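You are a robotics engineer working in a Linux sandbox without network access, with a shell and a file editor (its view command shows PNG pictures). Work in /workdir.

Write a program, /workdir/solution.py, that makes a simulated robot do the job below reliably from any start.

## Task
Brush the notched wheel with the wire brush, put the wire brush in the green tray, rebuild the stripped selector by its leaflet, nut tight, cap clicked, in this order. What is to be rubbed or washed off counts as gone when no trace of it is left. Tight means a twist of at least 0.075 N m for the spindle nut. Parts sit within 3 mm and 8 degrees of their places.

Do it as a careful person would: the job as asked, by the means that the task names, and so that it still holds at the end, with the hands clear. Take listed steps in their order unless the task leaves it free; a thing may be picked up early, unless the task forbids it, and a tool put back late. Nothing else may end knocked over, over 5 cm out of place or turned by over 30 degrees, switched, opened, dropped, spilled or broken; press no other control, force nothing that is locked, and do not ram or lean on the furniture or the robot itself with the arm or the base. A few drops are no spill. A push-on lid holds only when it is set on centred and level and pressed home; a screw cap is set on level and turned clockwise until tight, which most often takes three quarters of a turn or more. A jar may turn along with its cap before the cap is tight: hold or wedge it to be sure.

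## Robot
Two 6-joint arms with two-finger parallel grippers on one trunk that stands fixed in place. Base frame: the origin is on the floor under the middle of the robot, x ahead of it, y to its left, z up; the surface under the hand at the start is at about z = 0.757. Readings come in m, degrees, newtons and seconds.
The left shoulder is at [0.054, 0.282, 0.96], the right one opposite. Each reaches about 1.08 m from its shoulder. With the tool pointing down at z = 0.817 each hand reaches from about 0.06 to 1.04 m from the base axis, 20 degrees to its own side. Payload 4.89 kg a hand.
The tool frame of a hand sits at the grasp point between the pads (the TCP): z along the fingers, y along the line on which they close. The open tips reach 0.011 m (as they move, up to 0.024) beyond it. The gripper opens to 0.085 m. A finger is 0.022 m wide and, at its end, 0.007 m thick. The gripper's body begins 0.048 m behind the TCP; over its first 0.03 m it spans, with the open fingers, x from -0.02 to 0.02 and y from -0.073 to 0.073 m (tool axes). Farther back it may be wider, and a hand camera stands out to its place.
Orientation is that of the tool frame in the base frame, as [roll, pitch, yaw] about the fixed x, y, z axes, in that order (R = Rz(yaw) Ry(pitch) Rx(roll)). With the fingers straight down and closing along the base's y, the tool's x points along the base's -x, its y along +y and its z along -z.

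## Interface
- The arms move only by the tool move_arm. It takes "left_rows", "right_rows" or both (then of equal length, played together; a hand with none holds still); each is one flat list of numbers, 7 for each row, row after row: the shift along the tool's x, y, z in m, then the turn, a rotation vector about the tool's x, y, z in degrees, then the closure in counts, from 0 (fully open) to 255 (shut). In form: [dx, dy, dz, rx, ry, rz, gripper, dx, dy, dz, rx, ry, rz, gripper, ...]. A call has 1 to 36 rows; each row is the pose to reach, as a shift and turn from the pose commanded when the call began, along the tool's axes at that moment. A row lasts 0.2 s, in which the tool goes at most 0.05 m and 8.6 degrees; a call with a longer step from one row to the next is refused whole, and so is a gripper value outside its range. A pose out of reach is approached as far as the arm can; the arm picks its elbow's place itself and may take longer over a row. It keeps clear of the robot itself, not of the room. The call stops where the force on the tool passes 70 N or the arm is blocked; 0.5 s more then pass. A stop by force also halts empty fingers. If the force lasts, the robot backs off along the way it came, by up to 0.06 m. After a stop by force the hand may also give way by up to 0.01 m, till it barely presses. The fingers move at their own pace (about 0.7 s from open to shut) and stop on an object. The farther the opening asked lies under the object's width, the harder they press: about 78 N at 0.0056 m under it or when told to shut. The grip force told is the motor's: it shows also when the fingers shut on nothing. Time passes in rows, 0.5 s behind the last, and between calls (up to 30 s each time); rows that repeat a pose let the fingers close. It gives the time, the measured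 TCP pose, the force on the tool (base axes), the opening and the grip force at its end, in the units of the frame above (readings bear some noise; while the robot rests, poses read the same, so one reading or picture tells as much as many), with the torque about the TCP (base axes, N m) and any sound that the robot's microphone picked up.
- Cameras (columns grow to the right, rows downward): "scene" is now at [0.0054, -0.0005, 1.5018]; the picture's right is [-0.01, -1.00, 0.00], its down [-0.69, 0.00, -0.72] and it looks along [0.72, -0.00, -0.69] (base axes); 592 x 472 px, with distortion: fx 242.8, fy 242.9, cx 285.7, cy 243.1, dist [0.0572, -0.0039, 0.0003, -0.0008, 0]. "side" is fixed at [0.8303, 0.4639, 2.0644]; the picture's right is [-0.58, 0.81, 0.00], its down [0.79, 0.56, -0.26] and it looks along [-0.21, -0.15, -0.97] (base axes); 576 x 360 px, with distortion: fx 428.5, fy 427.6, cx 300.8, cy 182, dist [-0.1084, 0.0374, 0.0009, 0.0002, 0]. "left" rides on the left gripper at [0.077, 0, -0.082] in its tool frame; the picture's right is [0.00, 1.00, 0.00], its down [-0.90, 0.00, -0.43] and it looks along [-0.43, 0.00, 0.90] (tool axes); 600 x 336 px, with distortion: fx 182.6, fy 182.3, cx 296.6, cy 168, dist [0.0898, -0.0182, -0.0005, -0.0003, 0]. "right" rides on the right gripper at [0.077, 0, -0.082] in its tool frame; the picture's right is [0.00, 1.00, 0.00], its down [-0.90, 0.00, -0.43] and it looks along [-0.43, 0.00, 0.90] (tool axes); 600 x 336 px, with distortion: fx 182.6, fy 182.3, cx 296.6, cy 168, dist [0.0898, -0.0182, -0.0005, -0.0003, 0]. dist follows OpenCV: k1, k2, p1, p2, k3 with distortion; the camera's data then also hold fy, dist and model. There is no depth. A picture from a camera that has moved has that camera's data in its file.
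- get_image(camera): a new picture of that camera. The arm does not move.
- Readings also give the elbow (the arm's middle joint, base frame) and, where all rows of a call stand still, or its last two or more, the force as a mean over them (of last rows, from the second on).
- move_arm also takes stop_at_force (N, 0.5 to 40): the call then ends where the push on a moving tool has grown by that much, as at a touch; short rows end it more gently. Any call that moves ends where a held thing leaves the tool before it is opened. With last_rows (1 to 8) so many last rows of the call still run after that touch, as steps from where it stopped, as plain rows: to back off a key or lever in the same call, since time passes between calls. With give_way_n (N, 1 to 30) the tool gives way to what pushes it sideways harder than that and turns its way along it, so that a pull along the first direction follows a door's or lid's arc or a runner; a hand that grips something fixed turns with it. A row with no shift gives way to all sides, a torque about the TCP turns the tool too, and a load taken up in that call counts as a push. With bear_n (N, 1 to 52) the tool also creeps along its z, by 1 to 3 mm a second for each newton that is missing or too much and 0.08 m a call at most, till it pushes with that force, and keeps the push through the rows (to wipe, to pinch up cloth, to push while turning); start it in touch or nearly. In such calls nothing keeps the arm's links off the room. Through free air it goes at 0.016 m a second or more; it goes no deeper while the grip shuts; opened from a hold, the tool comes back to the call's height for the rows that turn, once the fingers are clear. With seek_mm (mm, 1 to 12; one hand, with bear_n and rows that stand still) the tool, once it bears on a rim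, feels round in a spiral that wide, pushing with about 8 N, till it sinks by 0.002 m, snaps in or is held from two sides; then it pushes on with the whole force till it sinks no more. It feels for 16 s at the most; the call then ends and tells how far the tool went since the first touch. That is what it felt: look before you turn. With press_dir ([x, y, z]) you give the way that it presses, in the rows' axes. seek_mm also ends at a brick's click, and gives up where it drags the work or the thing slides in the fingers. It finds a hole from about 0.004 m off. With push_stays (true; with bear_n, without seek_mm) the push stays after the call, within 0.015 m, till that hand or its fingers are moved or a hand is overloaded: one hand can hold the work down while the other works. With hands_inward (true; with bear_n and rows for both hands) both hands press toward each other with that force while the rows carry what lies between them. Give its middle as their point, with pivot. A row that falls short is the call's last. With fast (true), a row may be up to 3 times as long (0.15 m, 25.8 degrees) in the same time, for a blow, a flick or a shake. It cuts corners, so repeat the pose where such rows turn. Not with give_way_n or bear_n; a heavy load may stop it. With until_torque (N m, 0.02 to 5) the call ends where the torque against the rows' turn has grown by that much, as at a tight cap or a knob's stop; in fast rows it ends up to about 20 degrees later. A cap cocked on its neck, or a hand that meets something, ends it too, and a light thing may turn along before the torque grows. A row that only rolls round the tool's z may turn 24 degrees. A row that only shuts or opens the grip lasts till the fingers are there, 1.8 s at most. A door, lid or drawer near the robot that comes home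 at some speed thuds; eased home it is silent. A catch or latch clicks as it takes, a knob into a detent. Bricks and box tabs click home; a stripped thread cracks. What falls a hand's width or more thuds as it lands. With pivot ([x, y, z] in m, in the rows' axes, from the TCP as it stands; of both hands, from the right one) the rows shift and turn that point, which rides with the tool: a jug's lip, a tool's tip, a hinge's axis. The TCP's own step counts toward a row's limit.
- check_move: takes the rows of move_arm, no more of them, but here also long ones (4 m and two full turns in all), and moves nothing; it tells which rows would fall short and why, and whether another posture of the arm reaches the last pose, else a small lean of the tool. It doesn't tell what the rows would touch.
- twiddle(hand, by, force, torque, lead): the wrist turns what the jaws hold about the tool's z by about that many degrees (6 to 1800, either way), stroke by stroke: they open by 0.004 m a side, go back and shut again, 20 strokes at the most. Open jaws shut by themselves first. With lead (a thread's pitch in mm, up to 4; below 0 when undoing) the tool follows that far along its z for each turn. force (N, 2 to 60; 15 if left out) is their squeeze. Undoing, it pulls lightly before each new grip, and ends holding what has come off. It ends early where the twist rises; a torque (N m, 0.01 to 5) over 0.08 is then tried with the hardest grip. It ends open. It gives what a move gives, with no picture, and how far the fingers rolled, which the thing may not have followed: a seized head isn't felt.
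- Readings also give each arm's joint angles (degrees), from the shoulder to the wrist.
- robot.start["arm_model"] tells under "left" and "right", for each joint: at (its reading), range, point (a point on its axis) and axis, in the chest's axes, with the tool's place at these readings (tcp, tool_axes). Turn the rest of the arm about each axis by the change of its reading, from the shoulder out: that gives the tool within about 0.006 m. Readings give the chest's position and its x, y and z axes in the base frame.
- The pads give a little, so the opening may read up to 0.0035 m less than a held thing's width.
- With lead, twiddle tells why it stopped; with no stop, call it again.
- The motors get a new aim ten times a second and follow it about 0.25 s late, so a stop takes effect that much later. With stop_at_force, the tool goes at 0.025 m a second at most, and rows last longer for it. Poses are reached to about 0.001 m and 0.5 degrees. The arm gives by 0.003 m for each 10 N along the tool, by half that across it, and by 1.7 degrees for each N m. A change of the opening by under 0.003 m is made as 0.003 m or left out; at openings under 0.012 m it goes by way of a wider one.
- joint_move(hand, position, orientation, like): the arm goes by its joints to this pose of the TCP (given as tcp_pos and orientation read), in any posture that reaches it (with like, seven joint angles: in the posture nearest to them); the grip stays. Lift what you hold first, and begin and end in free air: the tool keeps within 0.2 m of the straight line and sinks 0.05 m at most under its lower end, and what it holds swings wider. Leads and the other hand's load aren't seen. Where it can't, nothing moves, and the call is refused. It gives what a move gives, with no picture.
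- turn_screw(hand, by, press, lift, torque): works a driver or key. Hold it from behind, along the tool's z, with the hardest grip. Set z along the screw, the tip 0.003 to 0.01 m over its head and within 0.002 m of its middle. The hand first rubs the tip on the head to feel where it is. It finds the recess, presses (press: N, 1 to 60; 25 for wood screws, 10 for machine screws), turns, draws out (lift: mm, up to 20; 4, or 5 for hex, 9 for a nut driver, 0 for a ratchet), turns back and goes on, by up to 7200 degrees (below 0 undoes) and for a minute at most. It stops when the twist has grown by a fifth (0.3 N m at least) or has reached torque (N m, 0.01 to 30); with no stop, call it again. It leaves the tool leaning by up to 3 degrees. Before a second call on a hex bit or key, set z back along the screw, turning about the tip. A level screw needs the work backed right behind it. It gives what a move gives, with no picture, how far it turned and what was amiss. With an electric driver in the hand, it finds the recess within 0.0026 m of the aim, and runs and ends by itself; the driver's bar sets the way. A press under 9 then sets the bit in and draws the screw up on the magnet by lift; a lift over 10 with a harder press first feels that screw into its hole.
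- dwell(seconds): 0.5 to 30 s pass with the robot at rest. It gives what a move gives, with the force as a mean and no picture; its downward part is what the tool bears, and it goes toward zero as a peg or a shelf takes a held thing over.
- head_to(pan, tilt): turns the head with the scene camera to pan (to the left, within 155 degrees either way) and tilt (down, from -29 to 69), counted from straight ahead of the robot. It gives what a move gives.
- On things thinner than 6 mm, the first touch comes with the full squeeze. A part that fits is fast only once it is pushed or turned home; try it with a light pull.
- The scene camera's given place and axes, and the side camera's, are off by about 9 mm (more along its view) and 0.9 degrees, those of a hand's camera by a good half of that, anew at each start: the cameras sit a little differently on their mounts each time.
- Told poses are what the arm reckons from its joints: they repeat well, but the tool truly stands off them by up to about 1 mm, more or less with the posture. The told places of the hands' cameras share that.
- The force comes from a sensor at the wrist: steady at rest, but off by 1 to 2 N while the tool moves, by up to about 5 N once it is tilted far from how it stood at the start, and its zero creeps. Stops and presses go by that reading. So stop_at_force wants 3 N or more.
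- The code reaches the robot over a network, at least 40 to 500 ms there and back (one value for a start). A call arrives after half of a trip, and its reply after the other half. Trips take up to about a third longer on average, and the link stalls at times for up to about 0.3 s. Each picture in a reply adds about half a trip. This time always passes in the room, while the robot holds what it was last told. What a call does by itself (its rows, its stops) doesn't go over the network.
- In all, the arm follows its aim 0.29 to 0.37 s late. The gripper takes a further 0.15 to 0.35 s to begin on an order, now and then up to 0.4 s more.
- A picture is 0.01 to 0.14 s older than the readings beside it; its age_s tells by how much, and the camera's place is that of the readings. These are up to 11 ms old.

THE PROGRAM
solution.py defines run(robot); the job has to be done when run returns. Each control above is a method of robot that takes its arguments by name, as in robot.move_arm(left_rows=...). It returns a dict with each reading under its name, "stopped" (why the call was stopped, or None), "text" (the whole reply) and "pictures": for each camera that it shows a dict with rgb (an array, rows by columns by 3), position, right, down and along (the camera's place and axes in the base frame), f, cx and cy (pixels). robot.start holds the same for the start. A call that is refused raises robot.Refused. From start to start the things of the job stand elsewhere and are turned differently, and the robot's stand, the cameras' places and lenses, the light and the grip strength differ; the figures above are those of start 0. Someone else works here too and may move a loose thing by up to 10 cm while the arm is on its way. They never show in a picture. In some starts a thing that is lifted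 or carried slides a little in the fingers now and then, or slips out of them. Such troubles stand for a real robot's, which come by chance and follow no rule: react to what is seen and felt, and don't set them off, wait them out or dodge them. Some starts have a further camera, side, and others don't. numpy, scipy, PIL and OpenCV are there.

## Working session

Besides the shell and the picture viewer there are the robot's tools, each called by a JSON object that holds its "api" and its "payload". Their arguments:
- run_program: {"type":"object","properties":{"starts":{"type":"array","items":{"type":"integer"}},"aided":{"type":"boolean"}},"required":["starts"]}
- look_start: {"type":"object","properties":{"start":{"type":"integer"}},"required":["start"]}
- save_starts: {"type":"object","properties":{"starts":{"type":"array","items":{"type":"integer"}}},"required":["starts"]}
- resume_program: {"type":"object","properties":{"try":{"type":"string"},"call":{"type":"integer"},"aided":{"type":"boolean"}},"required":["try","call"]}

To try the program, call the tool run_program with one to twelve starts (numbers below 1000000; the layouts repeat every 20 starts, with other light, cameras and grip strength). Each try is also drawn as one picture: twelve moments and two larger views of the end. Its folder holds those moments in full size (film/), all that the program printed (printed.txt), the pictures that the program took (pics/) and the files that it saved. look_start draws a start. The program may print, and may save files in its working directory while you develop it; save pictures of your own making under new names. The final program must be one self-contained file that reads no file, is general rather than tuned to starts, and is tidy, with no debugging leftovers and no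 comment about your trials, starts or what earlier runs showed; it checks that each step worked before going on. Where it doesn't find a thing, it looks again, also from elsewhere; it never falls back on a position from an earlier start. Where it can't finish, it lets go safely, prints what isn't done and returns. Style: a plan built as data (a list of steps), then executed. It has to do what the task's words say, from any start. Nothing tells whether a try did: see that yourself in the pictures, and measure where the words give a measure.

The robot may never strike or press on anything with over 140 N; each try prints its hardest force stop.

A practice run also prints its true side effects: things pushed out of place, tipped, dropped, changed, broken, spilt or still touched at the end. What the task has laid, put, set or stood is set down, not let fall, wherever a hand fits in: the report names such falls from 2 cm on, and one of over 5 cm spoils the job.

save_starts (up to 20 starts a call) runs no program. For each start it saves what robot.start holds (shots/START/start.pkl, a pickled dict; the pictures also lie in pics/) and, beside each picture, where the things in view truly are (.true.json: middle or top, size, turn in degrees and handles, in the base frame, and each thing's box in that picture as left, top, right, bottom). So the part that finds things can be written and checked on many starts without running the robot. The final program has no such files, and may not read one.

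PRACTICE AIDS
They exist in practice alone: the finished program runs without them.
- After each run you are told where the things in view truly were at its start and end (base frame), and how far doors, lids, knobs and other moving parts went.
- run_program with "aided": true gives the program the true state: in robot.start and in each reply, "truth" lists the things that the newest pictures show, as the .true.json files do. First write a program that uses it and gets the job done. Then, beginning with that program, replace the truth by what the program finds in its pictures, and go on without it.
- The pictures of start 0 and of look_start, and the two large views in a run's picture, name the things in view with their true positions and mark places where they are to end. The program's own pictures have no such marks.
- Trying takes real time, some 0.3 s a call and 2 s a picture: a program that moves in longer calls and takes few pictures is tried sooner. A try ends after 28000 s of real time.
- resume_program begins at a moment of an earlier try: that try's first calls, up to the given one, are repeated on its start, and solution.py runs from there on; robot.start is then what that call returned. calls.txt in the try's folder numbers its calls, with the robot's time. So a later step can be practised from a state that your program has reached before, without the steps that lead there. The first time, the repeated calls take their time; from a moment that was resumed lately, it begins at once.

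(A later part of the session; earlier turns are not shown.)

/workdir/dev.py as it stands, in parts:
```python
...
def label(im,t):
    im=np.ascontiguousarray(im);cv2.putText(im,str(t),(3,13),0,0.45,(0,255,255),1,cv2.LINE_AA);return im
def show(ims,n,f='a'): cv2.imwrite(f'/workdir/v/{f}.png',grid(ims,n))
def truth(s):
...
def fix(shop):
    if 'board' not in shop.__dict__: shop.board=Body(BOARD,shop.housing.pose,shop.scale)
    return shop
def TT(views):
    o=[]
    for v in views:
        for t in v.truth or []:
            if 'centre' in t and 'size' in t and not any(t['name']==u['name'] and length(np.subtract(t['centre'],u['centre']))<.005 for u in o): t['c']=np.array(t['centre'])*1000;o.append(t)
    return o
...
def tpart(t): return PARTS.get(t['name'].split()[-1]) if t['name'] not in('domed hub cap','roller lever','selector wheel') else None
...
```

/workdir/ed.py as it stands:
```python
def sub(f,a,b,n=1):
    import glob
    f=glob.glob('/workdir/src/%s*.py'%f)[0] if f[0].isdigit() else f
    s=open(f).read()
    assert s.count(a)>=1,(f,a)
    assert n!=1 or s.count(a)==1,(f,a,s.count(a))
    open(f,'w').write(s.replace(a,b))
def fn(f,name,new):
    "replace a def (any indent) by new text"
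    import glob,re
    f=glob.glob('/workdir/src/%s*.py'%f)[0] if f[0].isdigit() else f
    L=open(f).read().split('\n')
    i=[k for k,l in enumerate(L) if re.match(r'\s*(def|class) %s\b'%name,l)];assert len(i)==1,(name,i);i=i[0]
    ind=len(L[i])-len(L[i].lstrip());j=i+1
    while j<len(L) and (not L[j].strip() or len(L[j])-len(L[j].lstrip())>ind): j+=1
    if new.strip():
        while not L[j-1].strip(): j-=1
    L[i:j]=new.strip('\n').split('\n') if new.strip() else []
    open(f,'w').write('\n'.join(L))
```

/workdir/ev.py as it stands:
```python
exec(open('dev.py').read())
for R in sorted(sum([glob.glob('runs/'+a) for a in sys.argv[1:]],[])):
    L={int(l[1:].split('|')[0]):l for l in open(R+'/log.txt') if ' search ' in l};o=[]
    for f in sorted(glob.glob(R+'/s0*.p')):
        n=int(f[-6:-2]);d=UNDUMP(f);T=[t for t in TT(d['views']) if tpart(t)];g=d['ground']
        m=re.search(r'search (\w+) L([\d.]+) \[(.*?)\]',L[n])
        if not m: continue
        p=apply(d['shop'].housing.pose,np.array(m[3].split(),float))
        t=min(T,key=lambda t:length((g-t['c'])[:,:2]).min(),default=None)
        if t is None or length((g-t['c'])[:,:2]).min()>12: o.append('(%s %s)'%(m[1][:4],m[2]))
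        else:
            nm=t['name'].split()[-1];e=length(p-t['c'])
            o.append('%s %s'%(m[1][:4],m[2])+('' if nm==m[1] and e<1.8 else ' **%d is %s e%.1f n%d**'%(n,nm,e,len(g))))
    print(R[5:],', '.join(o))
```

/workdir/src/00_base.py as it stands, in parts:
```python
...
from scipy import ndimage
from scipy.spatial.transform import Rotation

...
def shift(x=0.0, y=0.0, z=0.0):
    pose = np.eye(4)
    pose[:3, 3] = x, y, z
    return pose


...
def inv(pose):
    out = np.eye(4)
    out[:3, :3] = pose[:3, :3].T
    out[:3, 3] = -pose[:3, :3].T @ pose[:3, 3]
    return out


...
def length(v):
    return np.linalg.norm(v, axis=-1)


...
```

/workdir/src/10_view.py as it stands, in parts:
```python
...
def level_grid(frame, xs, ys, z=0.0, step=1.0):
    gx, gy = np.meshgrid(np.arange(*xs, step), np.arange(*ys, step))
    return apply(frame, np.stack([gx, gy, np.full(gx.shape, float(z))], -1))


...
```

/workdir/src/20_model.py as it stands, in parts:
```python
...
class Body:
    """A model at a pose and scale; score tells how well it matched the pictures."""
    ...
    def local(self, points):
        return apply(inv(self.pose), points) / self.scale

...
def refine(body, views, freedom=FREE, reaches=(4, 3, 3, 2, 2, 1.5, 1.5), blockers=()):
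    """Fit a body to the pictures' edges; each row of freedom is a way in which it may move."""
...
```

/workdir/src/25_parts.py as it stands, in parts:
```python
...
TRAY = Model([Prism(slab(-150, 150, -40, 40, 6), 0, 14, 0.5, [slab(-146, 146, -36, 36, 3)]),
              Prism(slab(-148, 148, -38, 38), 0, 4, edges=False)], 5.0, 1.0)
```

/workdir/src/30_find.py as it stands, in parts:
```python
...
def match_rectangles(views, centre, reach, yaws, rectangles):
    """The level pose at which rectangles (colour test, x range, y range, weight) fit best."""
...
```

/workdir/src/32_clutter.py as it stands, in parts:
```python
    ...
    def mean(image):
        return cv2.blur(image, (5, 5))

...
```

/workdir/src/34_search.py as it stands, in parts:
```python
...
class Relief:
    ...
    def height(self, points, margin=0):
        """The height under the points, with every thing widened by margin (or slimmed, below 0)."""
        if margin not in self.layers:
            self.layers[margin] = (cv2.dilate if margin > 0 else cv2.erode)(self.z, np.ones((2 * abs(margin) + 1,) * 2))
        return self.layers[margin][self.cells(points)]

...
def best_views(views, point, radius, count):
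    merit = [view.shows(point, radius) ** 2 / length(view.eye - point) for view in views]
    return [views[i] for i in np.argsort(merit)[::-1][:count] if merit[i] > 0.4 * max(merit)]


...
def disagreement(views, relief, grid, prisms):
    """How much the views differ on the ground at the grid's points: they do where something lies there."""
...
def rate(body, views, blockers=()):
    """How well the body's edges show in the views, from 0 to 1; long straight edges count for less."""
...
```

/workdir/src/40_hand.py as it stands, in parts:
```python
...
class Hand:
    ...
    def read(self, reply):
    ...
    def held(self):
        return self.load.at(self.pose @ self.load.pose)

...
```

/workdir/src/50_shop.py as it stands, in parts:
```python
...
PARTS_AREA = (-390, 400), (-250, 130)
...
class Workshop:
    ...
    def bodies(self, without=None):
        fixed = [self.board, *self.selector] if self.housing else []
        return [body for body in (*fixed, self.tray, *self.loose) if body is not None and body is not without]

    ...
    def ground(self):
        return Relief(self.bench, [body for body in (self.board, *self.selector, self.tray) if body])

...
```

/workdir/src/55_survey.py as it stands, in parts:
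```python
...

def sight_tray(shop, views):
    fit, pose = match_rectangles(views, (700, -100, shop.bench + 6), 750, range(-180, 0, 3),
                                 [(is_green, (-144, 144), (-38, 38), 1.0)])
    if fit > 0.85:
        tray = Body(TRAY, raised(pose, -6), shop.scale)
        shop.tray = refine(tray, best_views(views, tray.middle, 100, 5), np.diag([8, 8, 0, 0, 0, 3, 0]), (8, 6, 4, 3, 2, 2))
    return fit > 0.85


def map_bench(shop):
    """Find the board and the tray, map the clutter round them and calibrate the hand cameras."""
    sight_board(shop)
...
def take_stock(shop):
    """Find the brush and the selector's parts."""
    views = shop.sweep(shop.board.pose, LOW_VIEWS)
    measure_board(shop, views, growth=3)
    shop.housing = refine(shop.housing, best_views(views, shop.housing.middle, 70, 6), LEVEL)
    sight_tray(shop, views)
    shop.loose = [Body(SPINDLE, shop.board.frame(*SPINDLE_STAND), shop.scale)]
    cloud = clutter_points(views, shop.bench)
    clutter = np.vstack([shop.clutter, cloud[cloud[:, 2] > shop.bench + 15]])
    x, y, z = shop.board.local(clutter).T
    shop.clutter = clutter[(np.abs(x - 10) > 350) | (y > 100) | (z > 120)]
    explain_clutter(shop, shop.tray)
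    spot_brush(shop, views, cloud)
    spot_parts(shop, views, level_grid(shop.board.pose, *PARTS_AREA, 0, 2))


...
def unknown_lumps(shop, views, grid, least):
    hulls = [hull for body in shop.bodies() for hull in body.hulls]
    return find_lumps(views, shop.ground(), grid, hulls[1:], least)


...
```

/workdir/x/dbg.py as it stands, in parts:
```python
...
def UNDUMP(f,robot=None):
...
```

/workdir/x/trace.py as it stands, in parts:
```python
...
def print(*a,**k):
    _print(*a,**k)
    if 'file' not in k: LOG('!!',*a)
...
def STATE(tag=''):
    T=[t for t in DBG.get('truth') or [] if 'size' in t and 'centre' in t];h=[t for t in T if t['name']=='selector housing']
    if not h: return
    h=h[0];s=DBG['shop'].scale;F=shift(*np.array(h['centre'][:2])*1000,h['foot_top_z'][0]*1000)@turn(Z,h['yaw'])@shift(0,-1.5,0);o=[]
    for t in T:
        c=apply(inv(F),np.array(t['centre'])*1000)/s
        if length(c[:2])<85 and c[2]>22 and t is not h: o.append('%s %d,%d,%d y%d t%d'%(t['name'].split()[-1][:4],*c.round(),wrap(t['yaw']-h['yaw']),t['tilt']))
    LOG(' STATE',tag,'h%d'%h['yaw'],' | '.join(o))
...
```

```bash
cd /workdir && grep ' search ' runs/026_start0/log.txt | cut -c1-40 | sed -n '3p;12p'; cat vs.py; cat > t.py <<'E'
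from ed import *
fn('55','sight_tray','''
def sight_tray(shop, views):
    fit, pose = match_rectangles(views, (700, -100, shop.bench + 6), 750, range(-180, 0, 3),
                                 [(is_green, (-144, 144), (-38, 38), 1.0)])
    if fit > 0.85:
        views = best_views(views, pose[:3, 3], 100, 5)
        trays = [refine(Body(TRAY, pose @ shift(slide, 0, -6), shop.scale), views, np.diag([8, 8, 0, 0, 0, 3, 0]), (8, 6, 4, 3, 2, 2))
                 for slide in range(-24, 25, 8)]
        shop.tray = max(trays, key=lambda tray: rate(tray, views))
    return fit > 0.85
''')
sub('55','''    x, y, z = shop.board.local(clutter).T
    shop.clutter = clutter[(np.abs(x - 10) > 350) | (y > 100) | (z > 120)]
''','''    x, y, _ = shop.board.local(clutter).T
    neighbours = KDTree(clutter).query_ball_point(clutter, 15, return_length=True)
    shop.clutter = clutter[((np.abs(x - 10) > 350) | (y > 100)) & (neighbours > 9)]
''')
sub('00',"from scipy.spatial.transform","from scipy.spatial import KDTree\nfrom scipy.spatial.transform")
E
python3 t.py; a=$(grep ' search ' runs/026_start0/log.txt | sed -n '3p' | cut -d'|' -f1 | tr -d '['); b=$(grep ' search ' runs/026_start0/log.txt | sed -n '12p' | cut -d'|' -f1 | tr -d '['); python3 vs.py 026:0:$a:lever 026:0:$b:nut; python3 ev.py '026*' | tr ',' '\n' | grep '(\|\*\| 0\.' | tr '\n' ','
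```

```text
[141|270|c103]  search lever L0.96 [319.
[246|479|c164]  search nut L0.82 [-360.5
exec(open('dev.py').read())
ims=[]
for a in sys.argv[1:]:
    r,s,n,*p=a.split(':')
    d=UNDUMP('runs/%s_start%s/s%04d.p'%(r,s,int(n)));shop=d['shop'];vs=d['views'];g=shop.ground()
    b=search([PARTS[p[0]]] if p else d['parts'],shop.scale,d['ground'],vs,g)[0]
    t=min((t for t in TT(vs) if tpart(t) is b.model),key=lambda t:length(t['c']-b.middle))
    print(a,b.model.name,'L%.2f rate %.2f col %.2f lift %.1f'%(b.likeness,rate(b,vs),colour_share(b,vs),g.lift(b.world(b.model.skin[::20]))),(b.middle-t['c']).round(1),'tilt',round(angle(b.pose[:3,2],Z)),t['tilt'],[round(length(v.eye-b.middle)) for v in vs])
    ims+=[crop(v,t['c'],b.model.radius*1.3,170,pts) for v in vs for pts in([],[b.edges(v)[0][::2]])]
show(ims,8)
026:0:141:lever detent lever L0.96 rate 0.29 col 1.00 lift 1.0 [  30.7 -546.2   -7.7] tilt 62 18 [234, 277, 173, 136]
026:0:246:nut spindle nut L0.82 rate 0.33 col 1.00 lift 0.4 [ 38.4 197.9  -8.1] tilt 89 0 [293, 189, 289, 338]
026_start0 (arm 0.82), (leve 0.57), (leve 0.96), (nut 0.82), (spri 0.20), (whee 0.41), (nut 1.22), (spri 1.31), (leve 0.32), (leve 0.52), (arm 0.82), (leve 0.47), (leve 0.58), (leve 0.30),
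```

View /workdir/v/a.png

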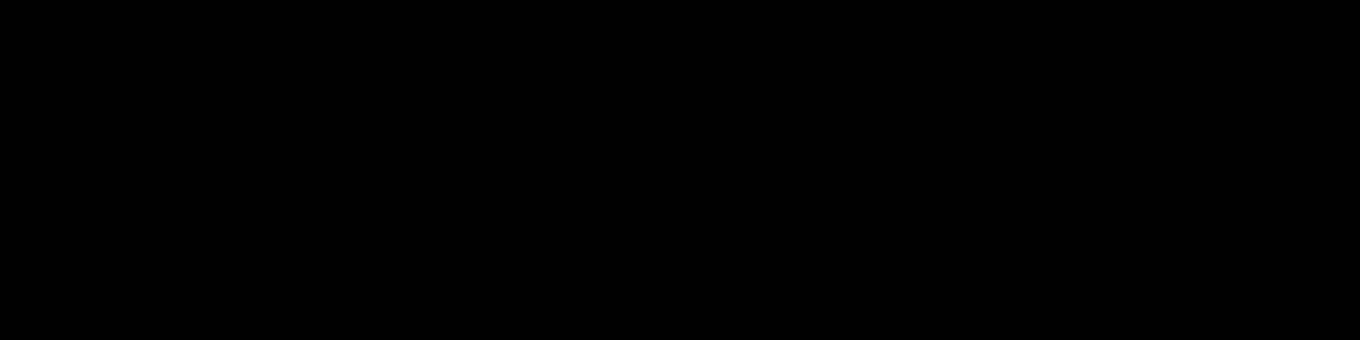

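```bash
cd /workdir && sed -i "s/crop(v,t\['c'\],b.model.radius\*1.3/crop(v,b.middle,b.model.radius*1.5/" vs.py; grep -H 'search \(nut L1.22\|spring L1.31\|arm L0.82\)' runs/026*/log.txt | cut -c1-110; python3 vs.py 026:0:141:lever 026:0:246:nut >/dev/null; cat > t.py <<'E'
exec(open('dev.py').read())
for f in sorted(glob.glob('runs/02[56]*/c_2_*.p')):
    shop=fix(UNDUMP(f));s=int(f.split('/')[1][9:]);t=truth(s).get('board')
    print(s,((t['c']-shop.board.middle)@shop.board.pose[:3,:3]).round(1),t['size'][:2],round(620*shop.scale,1),round(t['foot_top_z'][0]*1000-shop.bench,1),(inv(shop.board.pose)@shop.housing.pose)[:2,3])
E
python3 t.py
```

```text
runs/026_start0/log.txt:[118|204|c73]  search arm L0.82 [354.5 -88.9  12.1] y99 t91
runs/026_start16/log.txt:[654|1181|c223]  search nut L1.22 [ 106.8 -230.1   -4.8] y119 t3
runs/026_start16/log.txt:[742|1491|c236]  search spring L1.31 [ 108.4 -229.2   -2.8] y88 t1 | spring 0.70 t90
runs/026_start19/log.txt:[615|1196|c221]  search arm L0.82 [-38.2 177.3   2.3] y-21 t94 | lever 0.58 t90
10 [-0.4 -0.1  0.4] [0.602, 0.194] 600.0 0.6 [ 0.07 -0.05]
16 [ 0.3 -0.4  0.4] [0.606, 0.195] 604.9 -0.3 [0.25 0.13]
17 [-0.   0.3  0.4] [0.585, 0.189] 584.2 -0.7 [-0.02  0.11]
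19 [-0.3  0.3  1. ] [0.589, 0.19] 587.0 -0.1 [-0.26  0.19]
3 [ 0.8 -0.1  0.8] [0.587, 0.189] 587.1 -0.2 [-0.18 -0.23]Traceback (most recent call last):
  File "/workdir/t.py", line 4, in <module>
    print(s,((t['c']-shop.board.middle)@shop.board.pose[:3,:3]).round(1),t['size'][:2],round(620*shop.scale,1),round(t['foot_top_z'][0]*1000-shop.bench,1),(inv(shop.board.pose)@shop.housing.pose)[:2,3])
              ~^^^^^
TypeError: 'NoneType' object is not subscriptable
```

View /workdir/v/a.png

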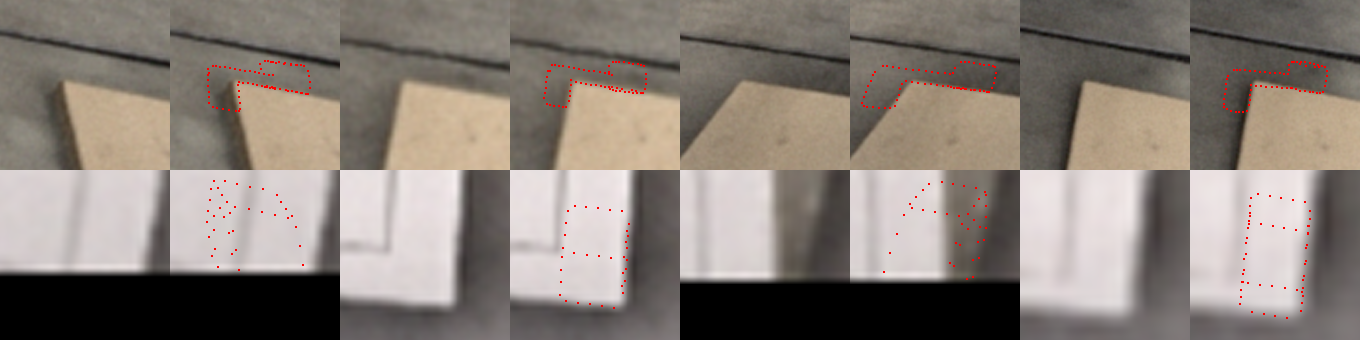

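```bash
cd /workdir && cat > lg <<'E'
#!/bin/sh
# lg RUN [from [to]] : compact log
grep -v 'stopped in row [0-9]* ([a-z]* hand): TOUCH$\|  hold \[0. 0. 0.\]\| housing moved \[ *-\?0\.[0-9]* *-\?0\.\|twiddle fingers rolled: 720' runs/$1/log.txt | awk -F'[[|]' -v a=${2:-0} -v b=${3:-99999} '$2+0>=a && $2+0<=b || !/^\[/' | sed 's/  */ /g; s/\[ /[/g; s/^\[\([0-9]*\)|[0-9]*|c[0-9]*\]/\1/; s/ was [a-z]* L.*//; s/move_arm stopped in//' | grep -v "${X:-^[0-9]* rate \|STATE\|true-held.* $}" | cut -c1-${W:-150}
E
./lg 026_start19 458 690 | grep -v 'touch\|gap'; echo; ./lg 026_start16 625 776 | grep -v 'touch\|gap'
```

```text
458 along brush L0.69 [437.6 -202.3 6. ] y-109 t0 rev 0.65
458 confirm None
470 along brush L1.93 [424.4 -209.8 5.5] y58 t0 rev 1.39
470 along brush L0.88 [429.2 -211.3 -1. ] y-128 t90 rev 0.83
470 along brush L1.06 [489.9 -57.3 11.5] y169 t90 rev 0.98
470 along brush L0.49 [267.1 -205.4 12.8] y-88 t0 rev 0.44
478 along brush L2.15 [424.9 -209.5 6. ] y58 t0 rev 1.34
486 confirm brush L2.27 [423.9 -210. 5.7] y58 t0
486 pick right brush L2.27 [423.9 -210. 5.7] y58 t0 grip (60, 0, 22) 0 0.0 0.0 open 25 cost 17 tilt 0
501 confirm wheel L1.73 [266.6 -192. 0. ] y143 t0
501 pick left wheel L1.73 [266.6 -192. 0. ] y143 t0 grip (0, 0, 14.5) -18 0.0 0.0 open 29 cost 25 tilt 0
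512 dirty []
547 true-held [-1.4 0. 0.3] tilt 34 dyaw -1 SLID
547 dirty []
556 STEP 3 put the wire brush in the green tray
582 along brush L2.10 [513.1 -35. 11.1] y170 t0 rev 1.46
582 confirm brush L2.10 [513.6 -35.3 9. ] y170 t0
583 STEP 4 slide in the shift arm
606 search lever L0.52 [1.4 138.6 4.6] y-127 t119
615 search arm L0.82 [-38.2 177.3 2.3] y-21 t94 | lever 0.58 t90
624 search arm L1.54 [-105.6 -158.4 2.6] y-70 t22
632 search nut L1.10 [-132.5 -57.3 3.2] y129 t2 | lever 0.51 t180
640 confirm arm L1.48 [-105.6 -158.5 2.5] y-70 t23
640 plan_move cost 30 to arm L1.48 [125.4 -222.3 0.5] y-30 t0 tool tilt 0
640 pick left arm L1.48 [-105.6 -158.5 2.5] y-70 t23 grip (0, -21.6, 5) 180 0 -7 open 70 cost 30 tilt 23
660 search arm L1.56 [125.8 -221.8 -0. ] y-30 t0
660 confirm arm L1.56 [125.8 -221.9 0.5] y-30 t0
660 pick left arm L1.56 [125.8 -221.9 0.5] y-30 t0 grip (0, -42, 4.5) 90 0.0 0.0 open 19 cost 29 tilt 0

634 confirm nut L1.04 [-132. -11.9 3.9] y110 t0
634 plan_move cost 24 to nut L1.04 [106.7 -230.5 -4.4] y-120 t0 tool tilt 15
634 pick left nut L1.04 [-132. -11.9 3.9] y110 t0 grip (0, 0, 4.5) 180 15 -7 open 21 cost 24 tilt 15
654 search nut L1.22 [106.8 -230.1 -4.8] y119 t3
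654 confirm nut L1.22 [106.8 -230.2 -4.4] y-121 t0
654 pick left nut L1.22 [106.8 -230.2 -4.4] y-121 t0 grip (0, 0, 5.5) 0 0.0 0.0 open 21 cost 34 tilt 0
678 > twiddle fingers rolled: 108.0 | strokes: 3 | stopped: the twist at the wrist rose to the torque asked for
680 >  row 16 (left hand): the torque grew by the amount asked
692 SEAT nut L1.16 [0.4 -0.7 -0.6] [-3. -1. 8.] [np.float64(-1.8), np.float64(-5.9)]
693 STEP 8 turn the wheel back to its middle notch
712 STEP 9 put on the spring
722 confirm spring L1.39 [-214.2 30.7 5.7] y96 t0
722 plan_move cost 20 to spring L1.39 [107.8 -229.6 -2.6] y-120 t0 tool tilt 15
722 pick left spring L1.39 [-214.2 30.7 5.7] y96 t0 grip (0, 0, 6.5) 180 15 0 open 20 cost 20 tilt 15
742 search spring L1.31 [108.4 -229.2 -2.8] y88 t1 | spring 0.70 t90
742 confirm spring L1.33 [108.3 -229.2 -2.6] y-117 t0
742 pick left spring L1.33 [108.3 -229.2 -2.6] y-117 t0 grip (0, 0, 9) 180 0.0 -3 open 20 cost 38 tilt 0
755 true-held [0.1 0.4 -0.2] tilt 20 dyaw -37 SLID
775 SEAT spring L1.09 [0.2 0.5 -0.5] [1. 1. -1.] [np.float64(-11.0), np.float64(-1.6)]
776 STEP 10 put on the detent lever
```

```bash
cd /workdir && ./lg 026_start19 100 290 | grep 'search\|STEP' | cut -c1-70; cat > t.py <<'E'
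exec(open('dev.py').read())
R='runs/026_start19'
d=UNDUMP(sorted(glob.glob(R+'/l0*.p'))[0]);views=d['views'];T=[t for t in TT(views) if tpart(t)];shop=d['shop']
g=level_grid(shop.board.pose,*PARTS_AREA,0,2)
for l in unknown_lumps(shop,views,g,.035):
    t=min(T,key=lambda t:length((l-t['c'])[:,:2]).min());print(t['name'].split()[-1] if length((l-t['c'])[:,:2]).min()<5 else '-',len(l),shop.board.local(l.mean(0))[:2].round(),end='; ')
ims=[]
for s in (19,0,1,16):
    d=UNDUMP(sorted(glob.glob('runs/026_start%d/l0*.p'%s))[0]);views=d['views'];shop=d['shop'];g=level_grid(shop.board.pose,*PARTS_AREA,0,2)
    rel=shop.ground();g[...,2]=rel.height(g);m=ndimage.median_filter(disagreement(views,rel,g,[h for b in shop.bodies() for h in b.hulls][1:]),7)
    ims.append(label(cv2.resize(cv2.applyColorMap((m[::-1]/.14*255).clip(0,255).astype(np.uint8),cv2.COLORMAP_TURBO),None,fx=1.5,fy=1.5),s))
show(ims,2)
E
python3 t.py
```

```text
116 search adjuster L1.14 [255.9 -93.7 4.3] y-0 t1 | shoe 0.72 t90
125 search lever L0.32 [237.7 -233.8 0.4] y97 t87 | lever 0.30 t0
172 search adjuster L1.24 [194.7 -94.4 4.3] y-0 t1
217 search wheel L1.89 [122.8 33.1 15.2] y-3 t0
226 STEP 2 brush the notched wheel
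arm 399 [-107. -160.]; adjuster 151 [273. -95.]; spring 228 [-240.  -99.]; adjuster 164 [207. -96.]; nut 85 [-142.  -56.]; wheel 1497 [128.  61.]; lever 124 [-263. -161.]; cap 101 [-300.    3.]; - 63 [ 250. -249.]; - 276 [328. -79.]; - 269 [266.  73.]; - 149 [324.  30.]; - 77 [ 126. -234.]; - 67 [ 178. -246.]; - 14 [ 295. -251.]; - 13 [177.  23.]; 
```

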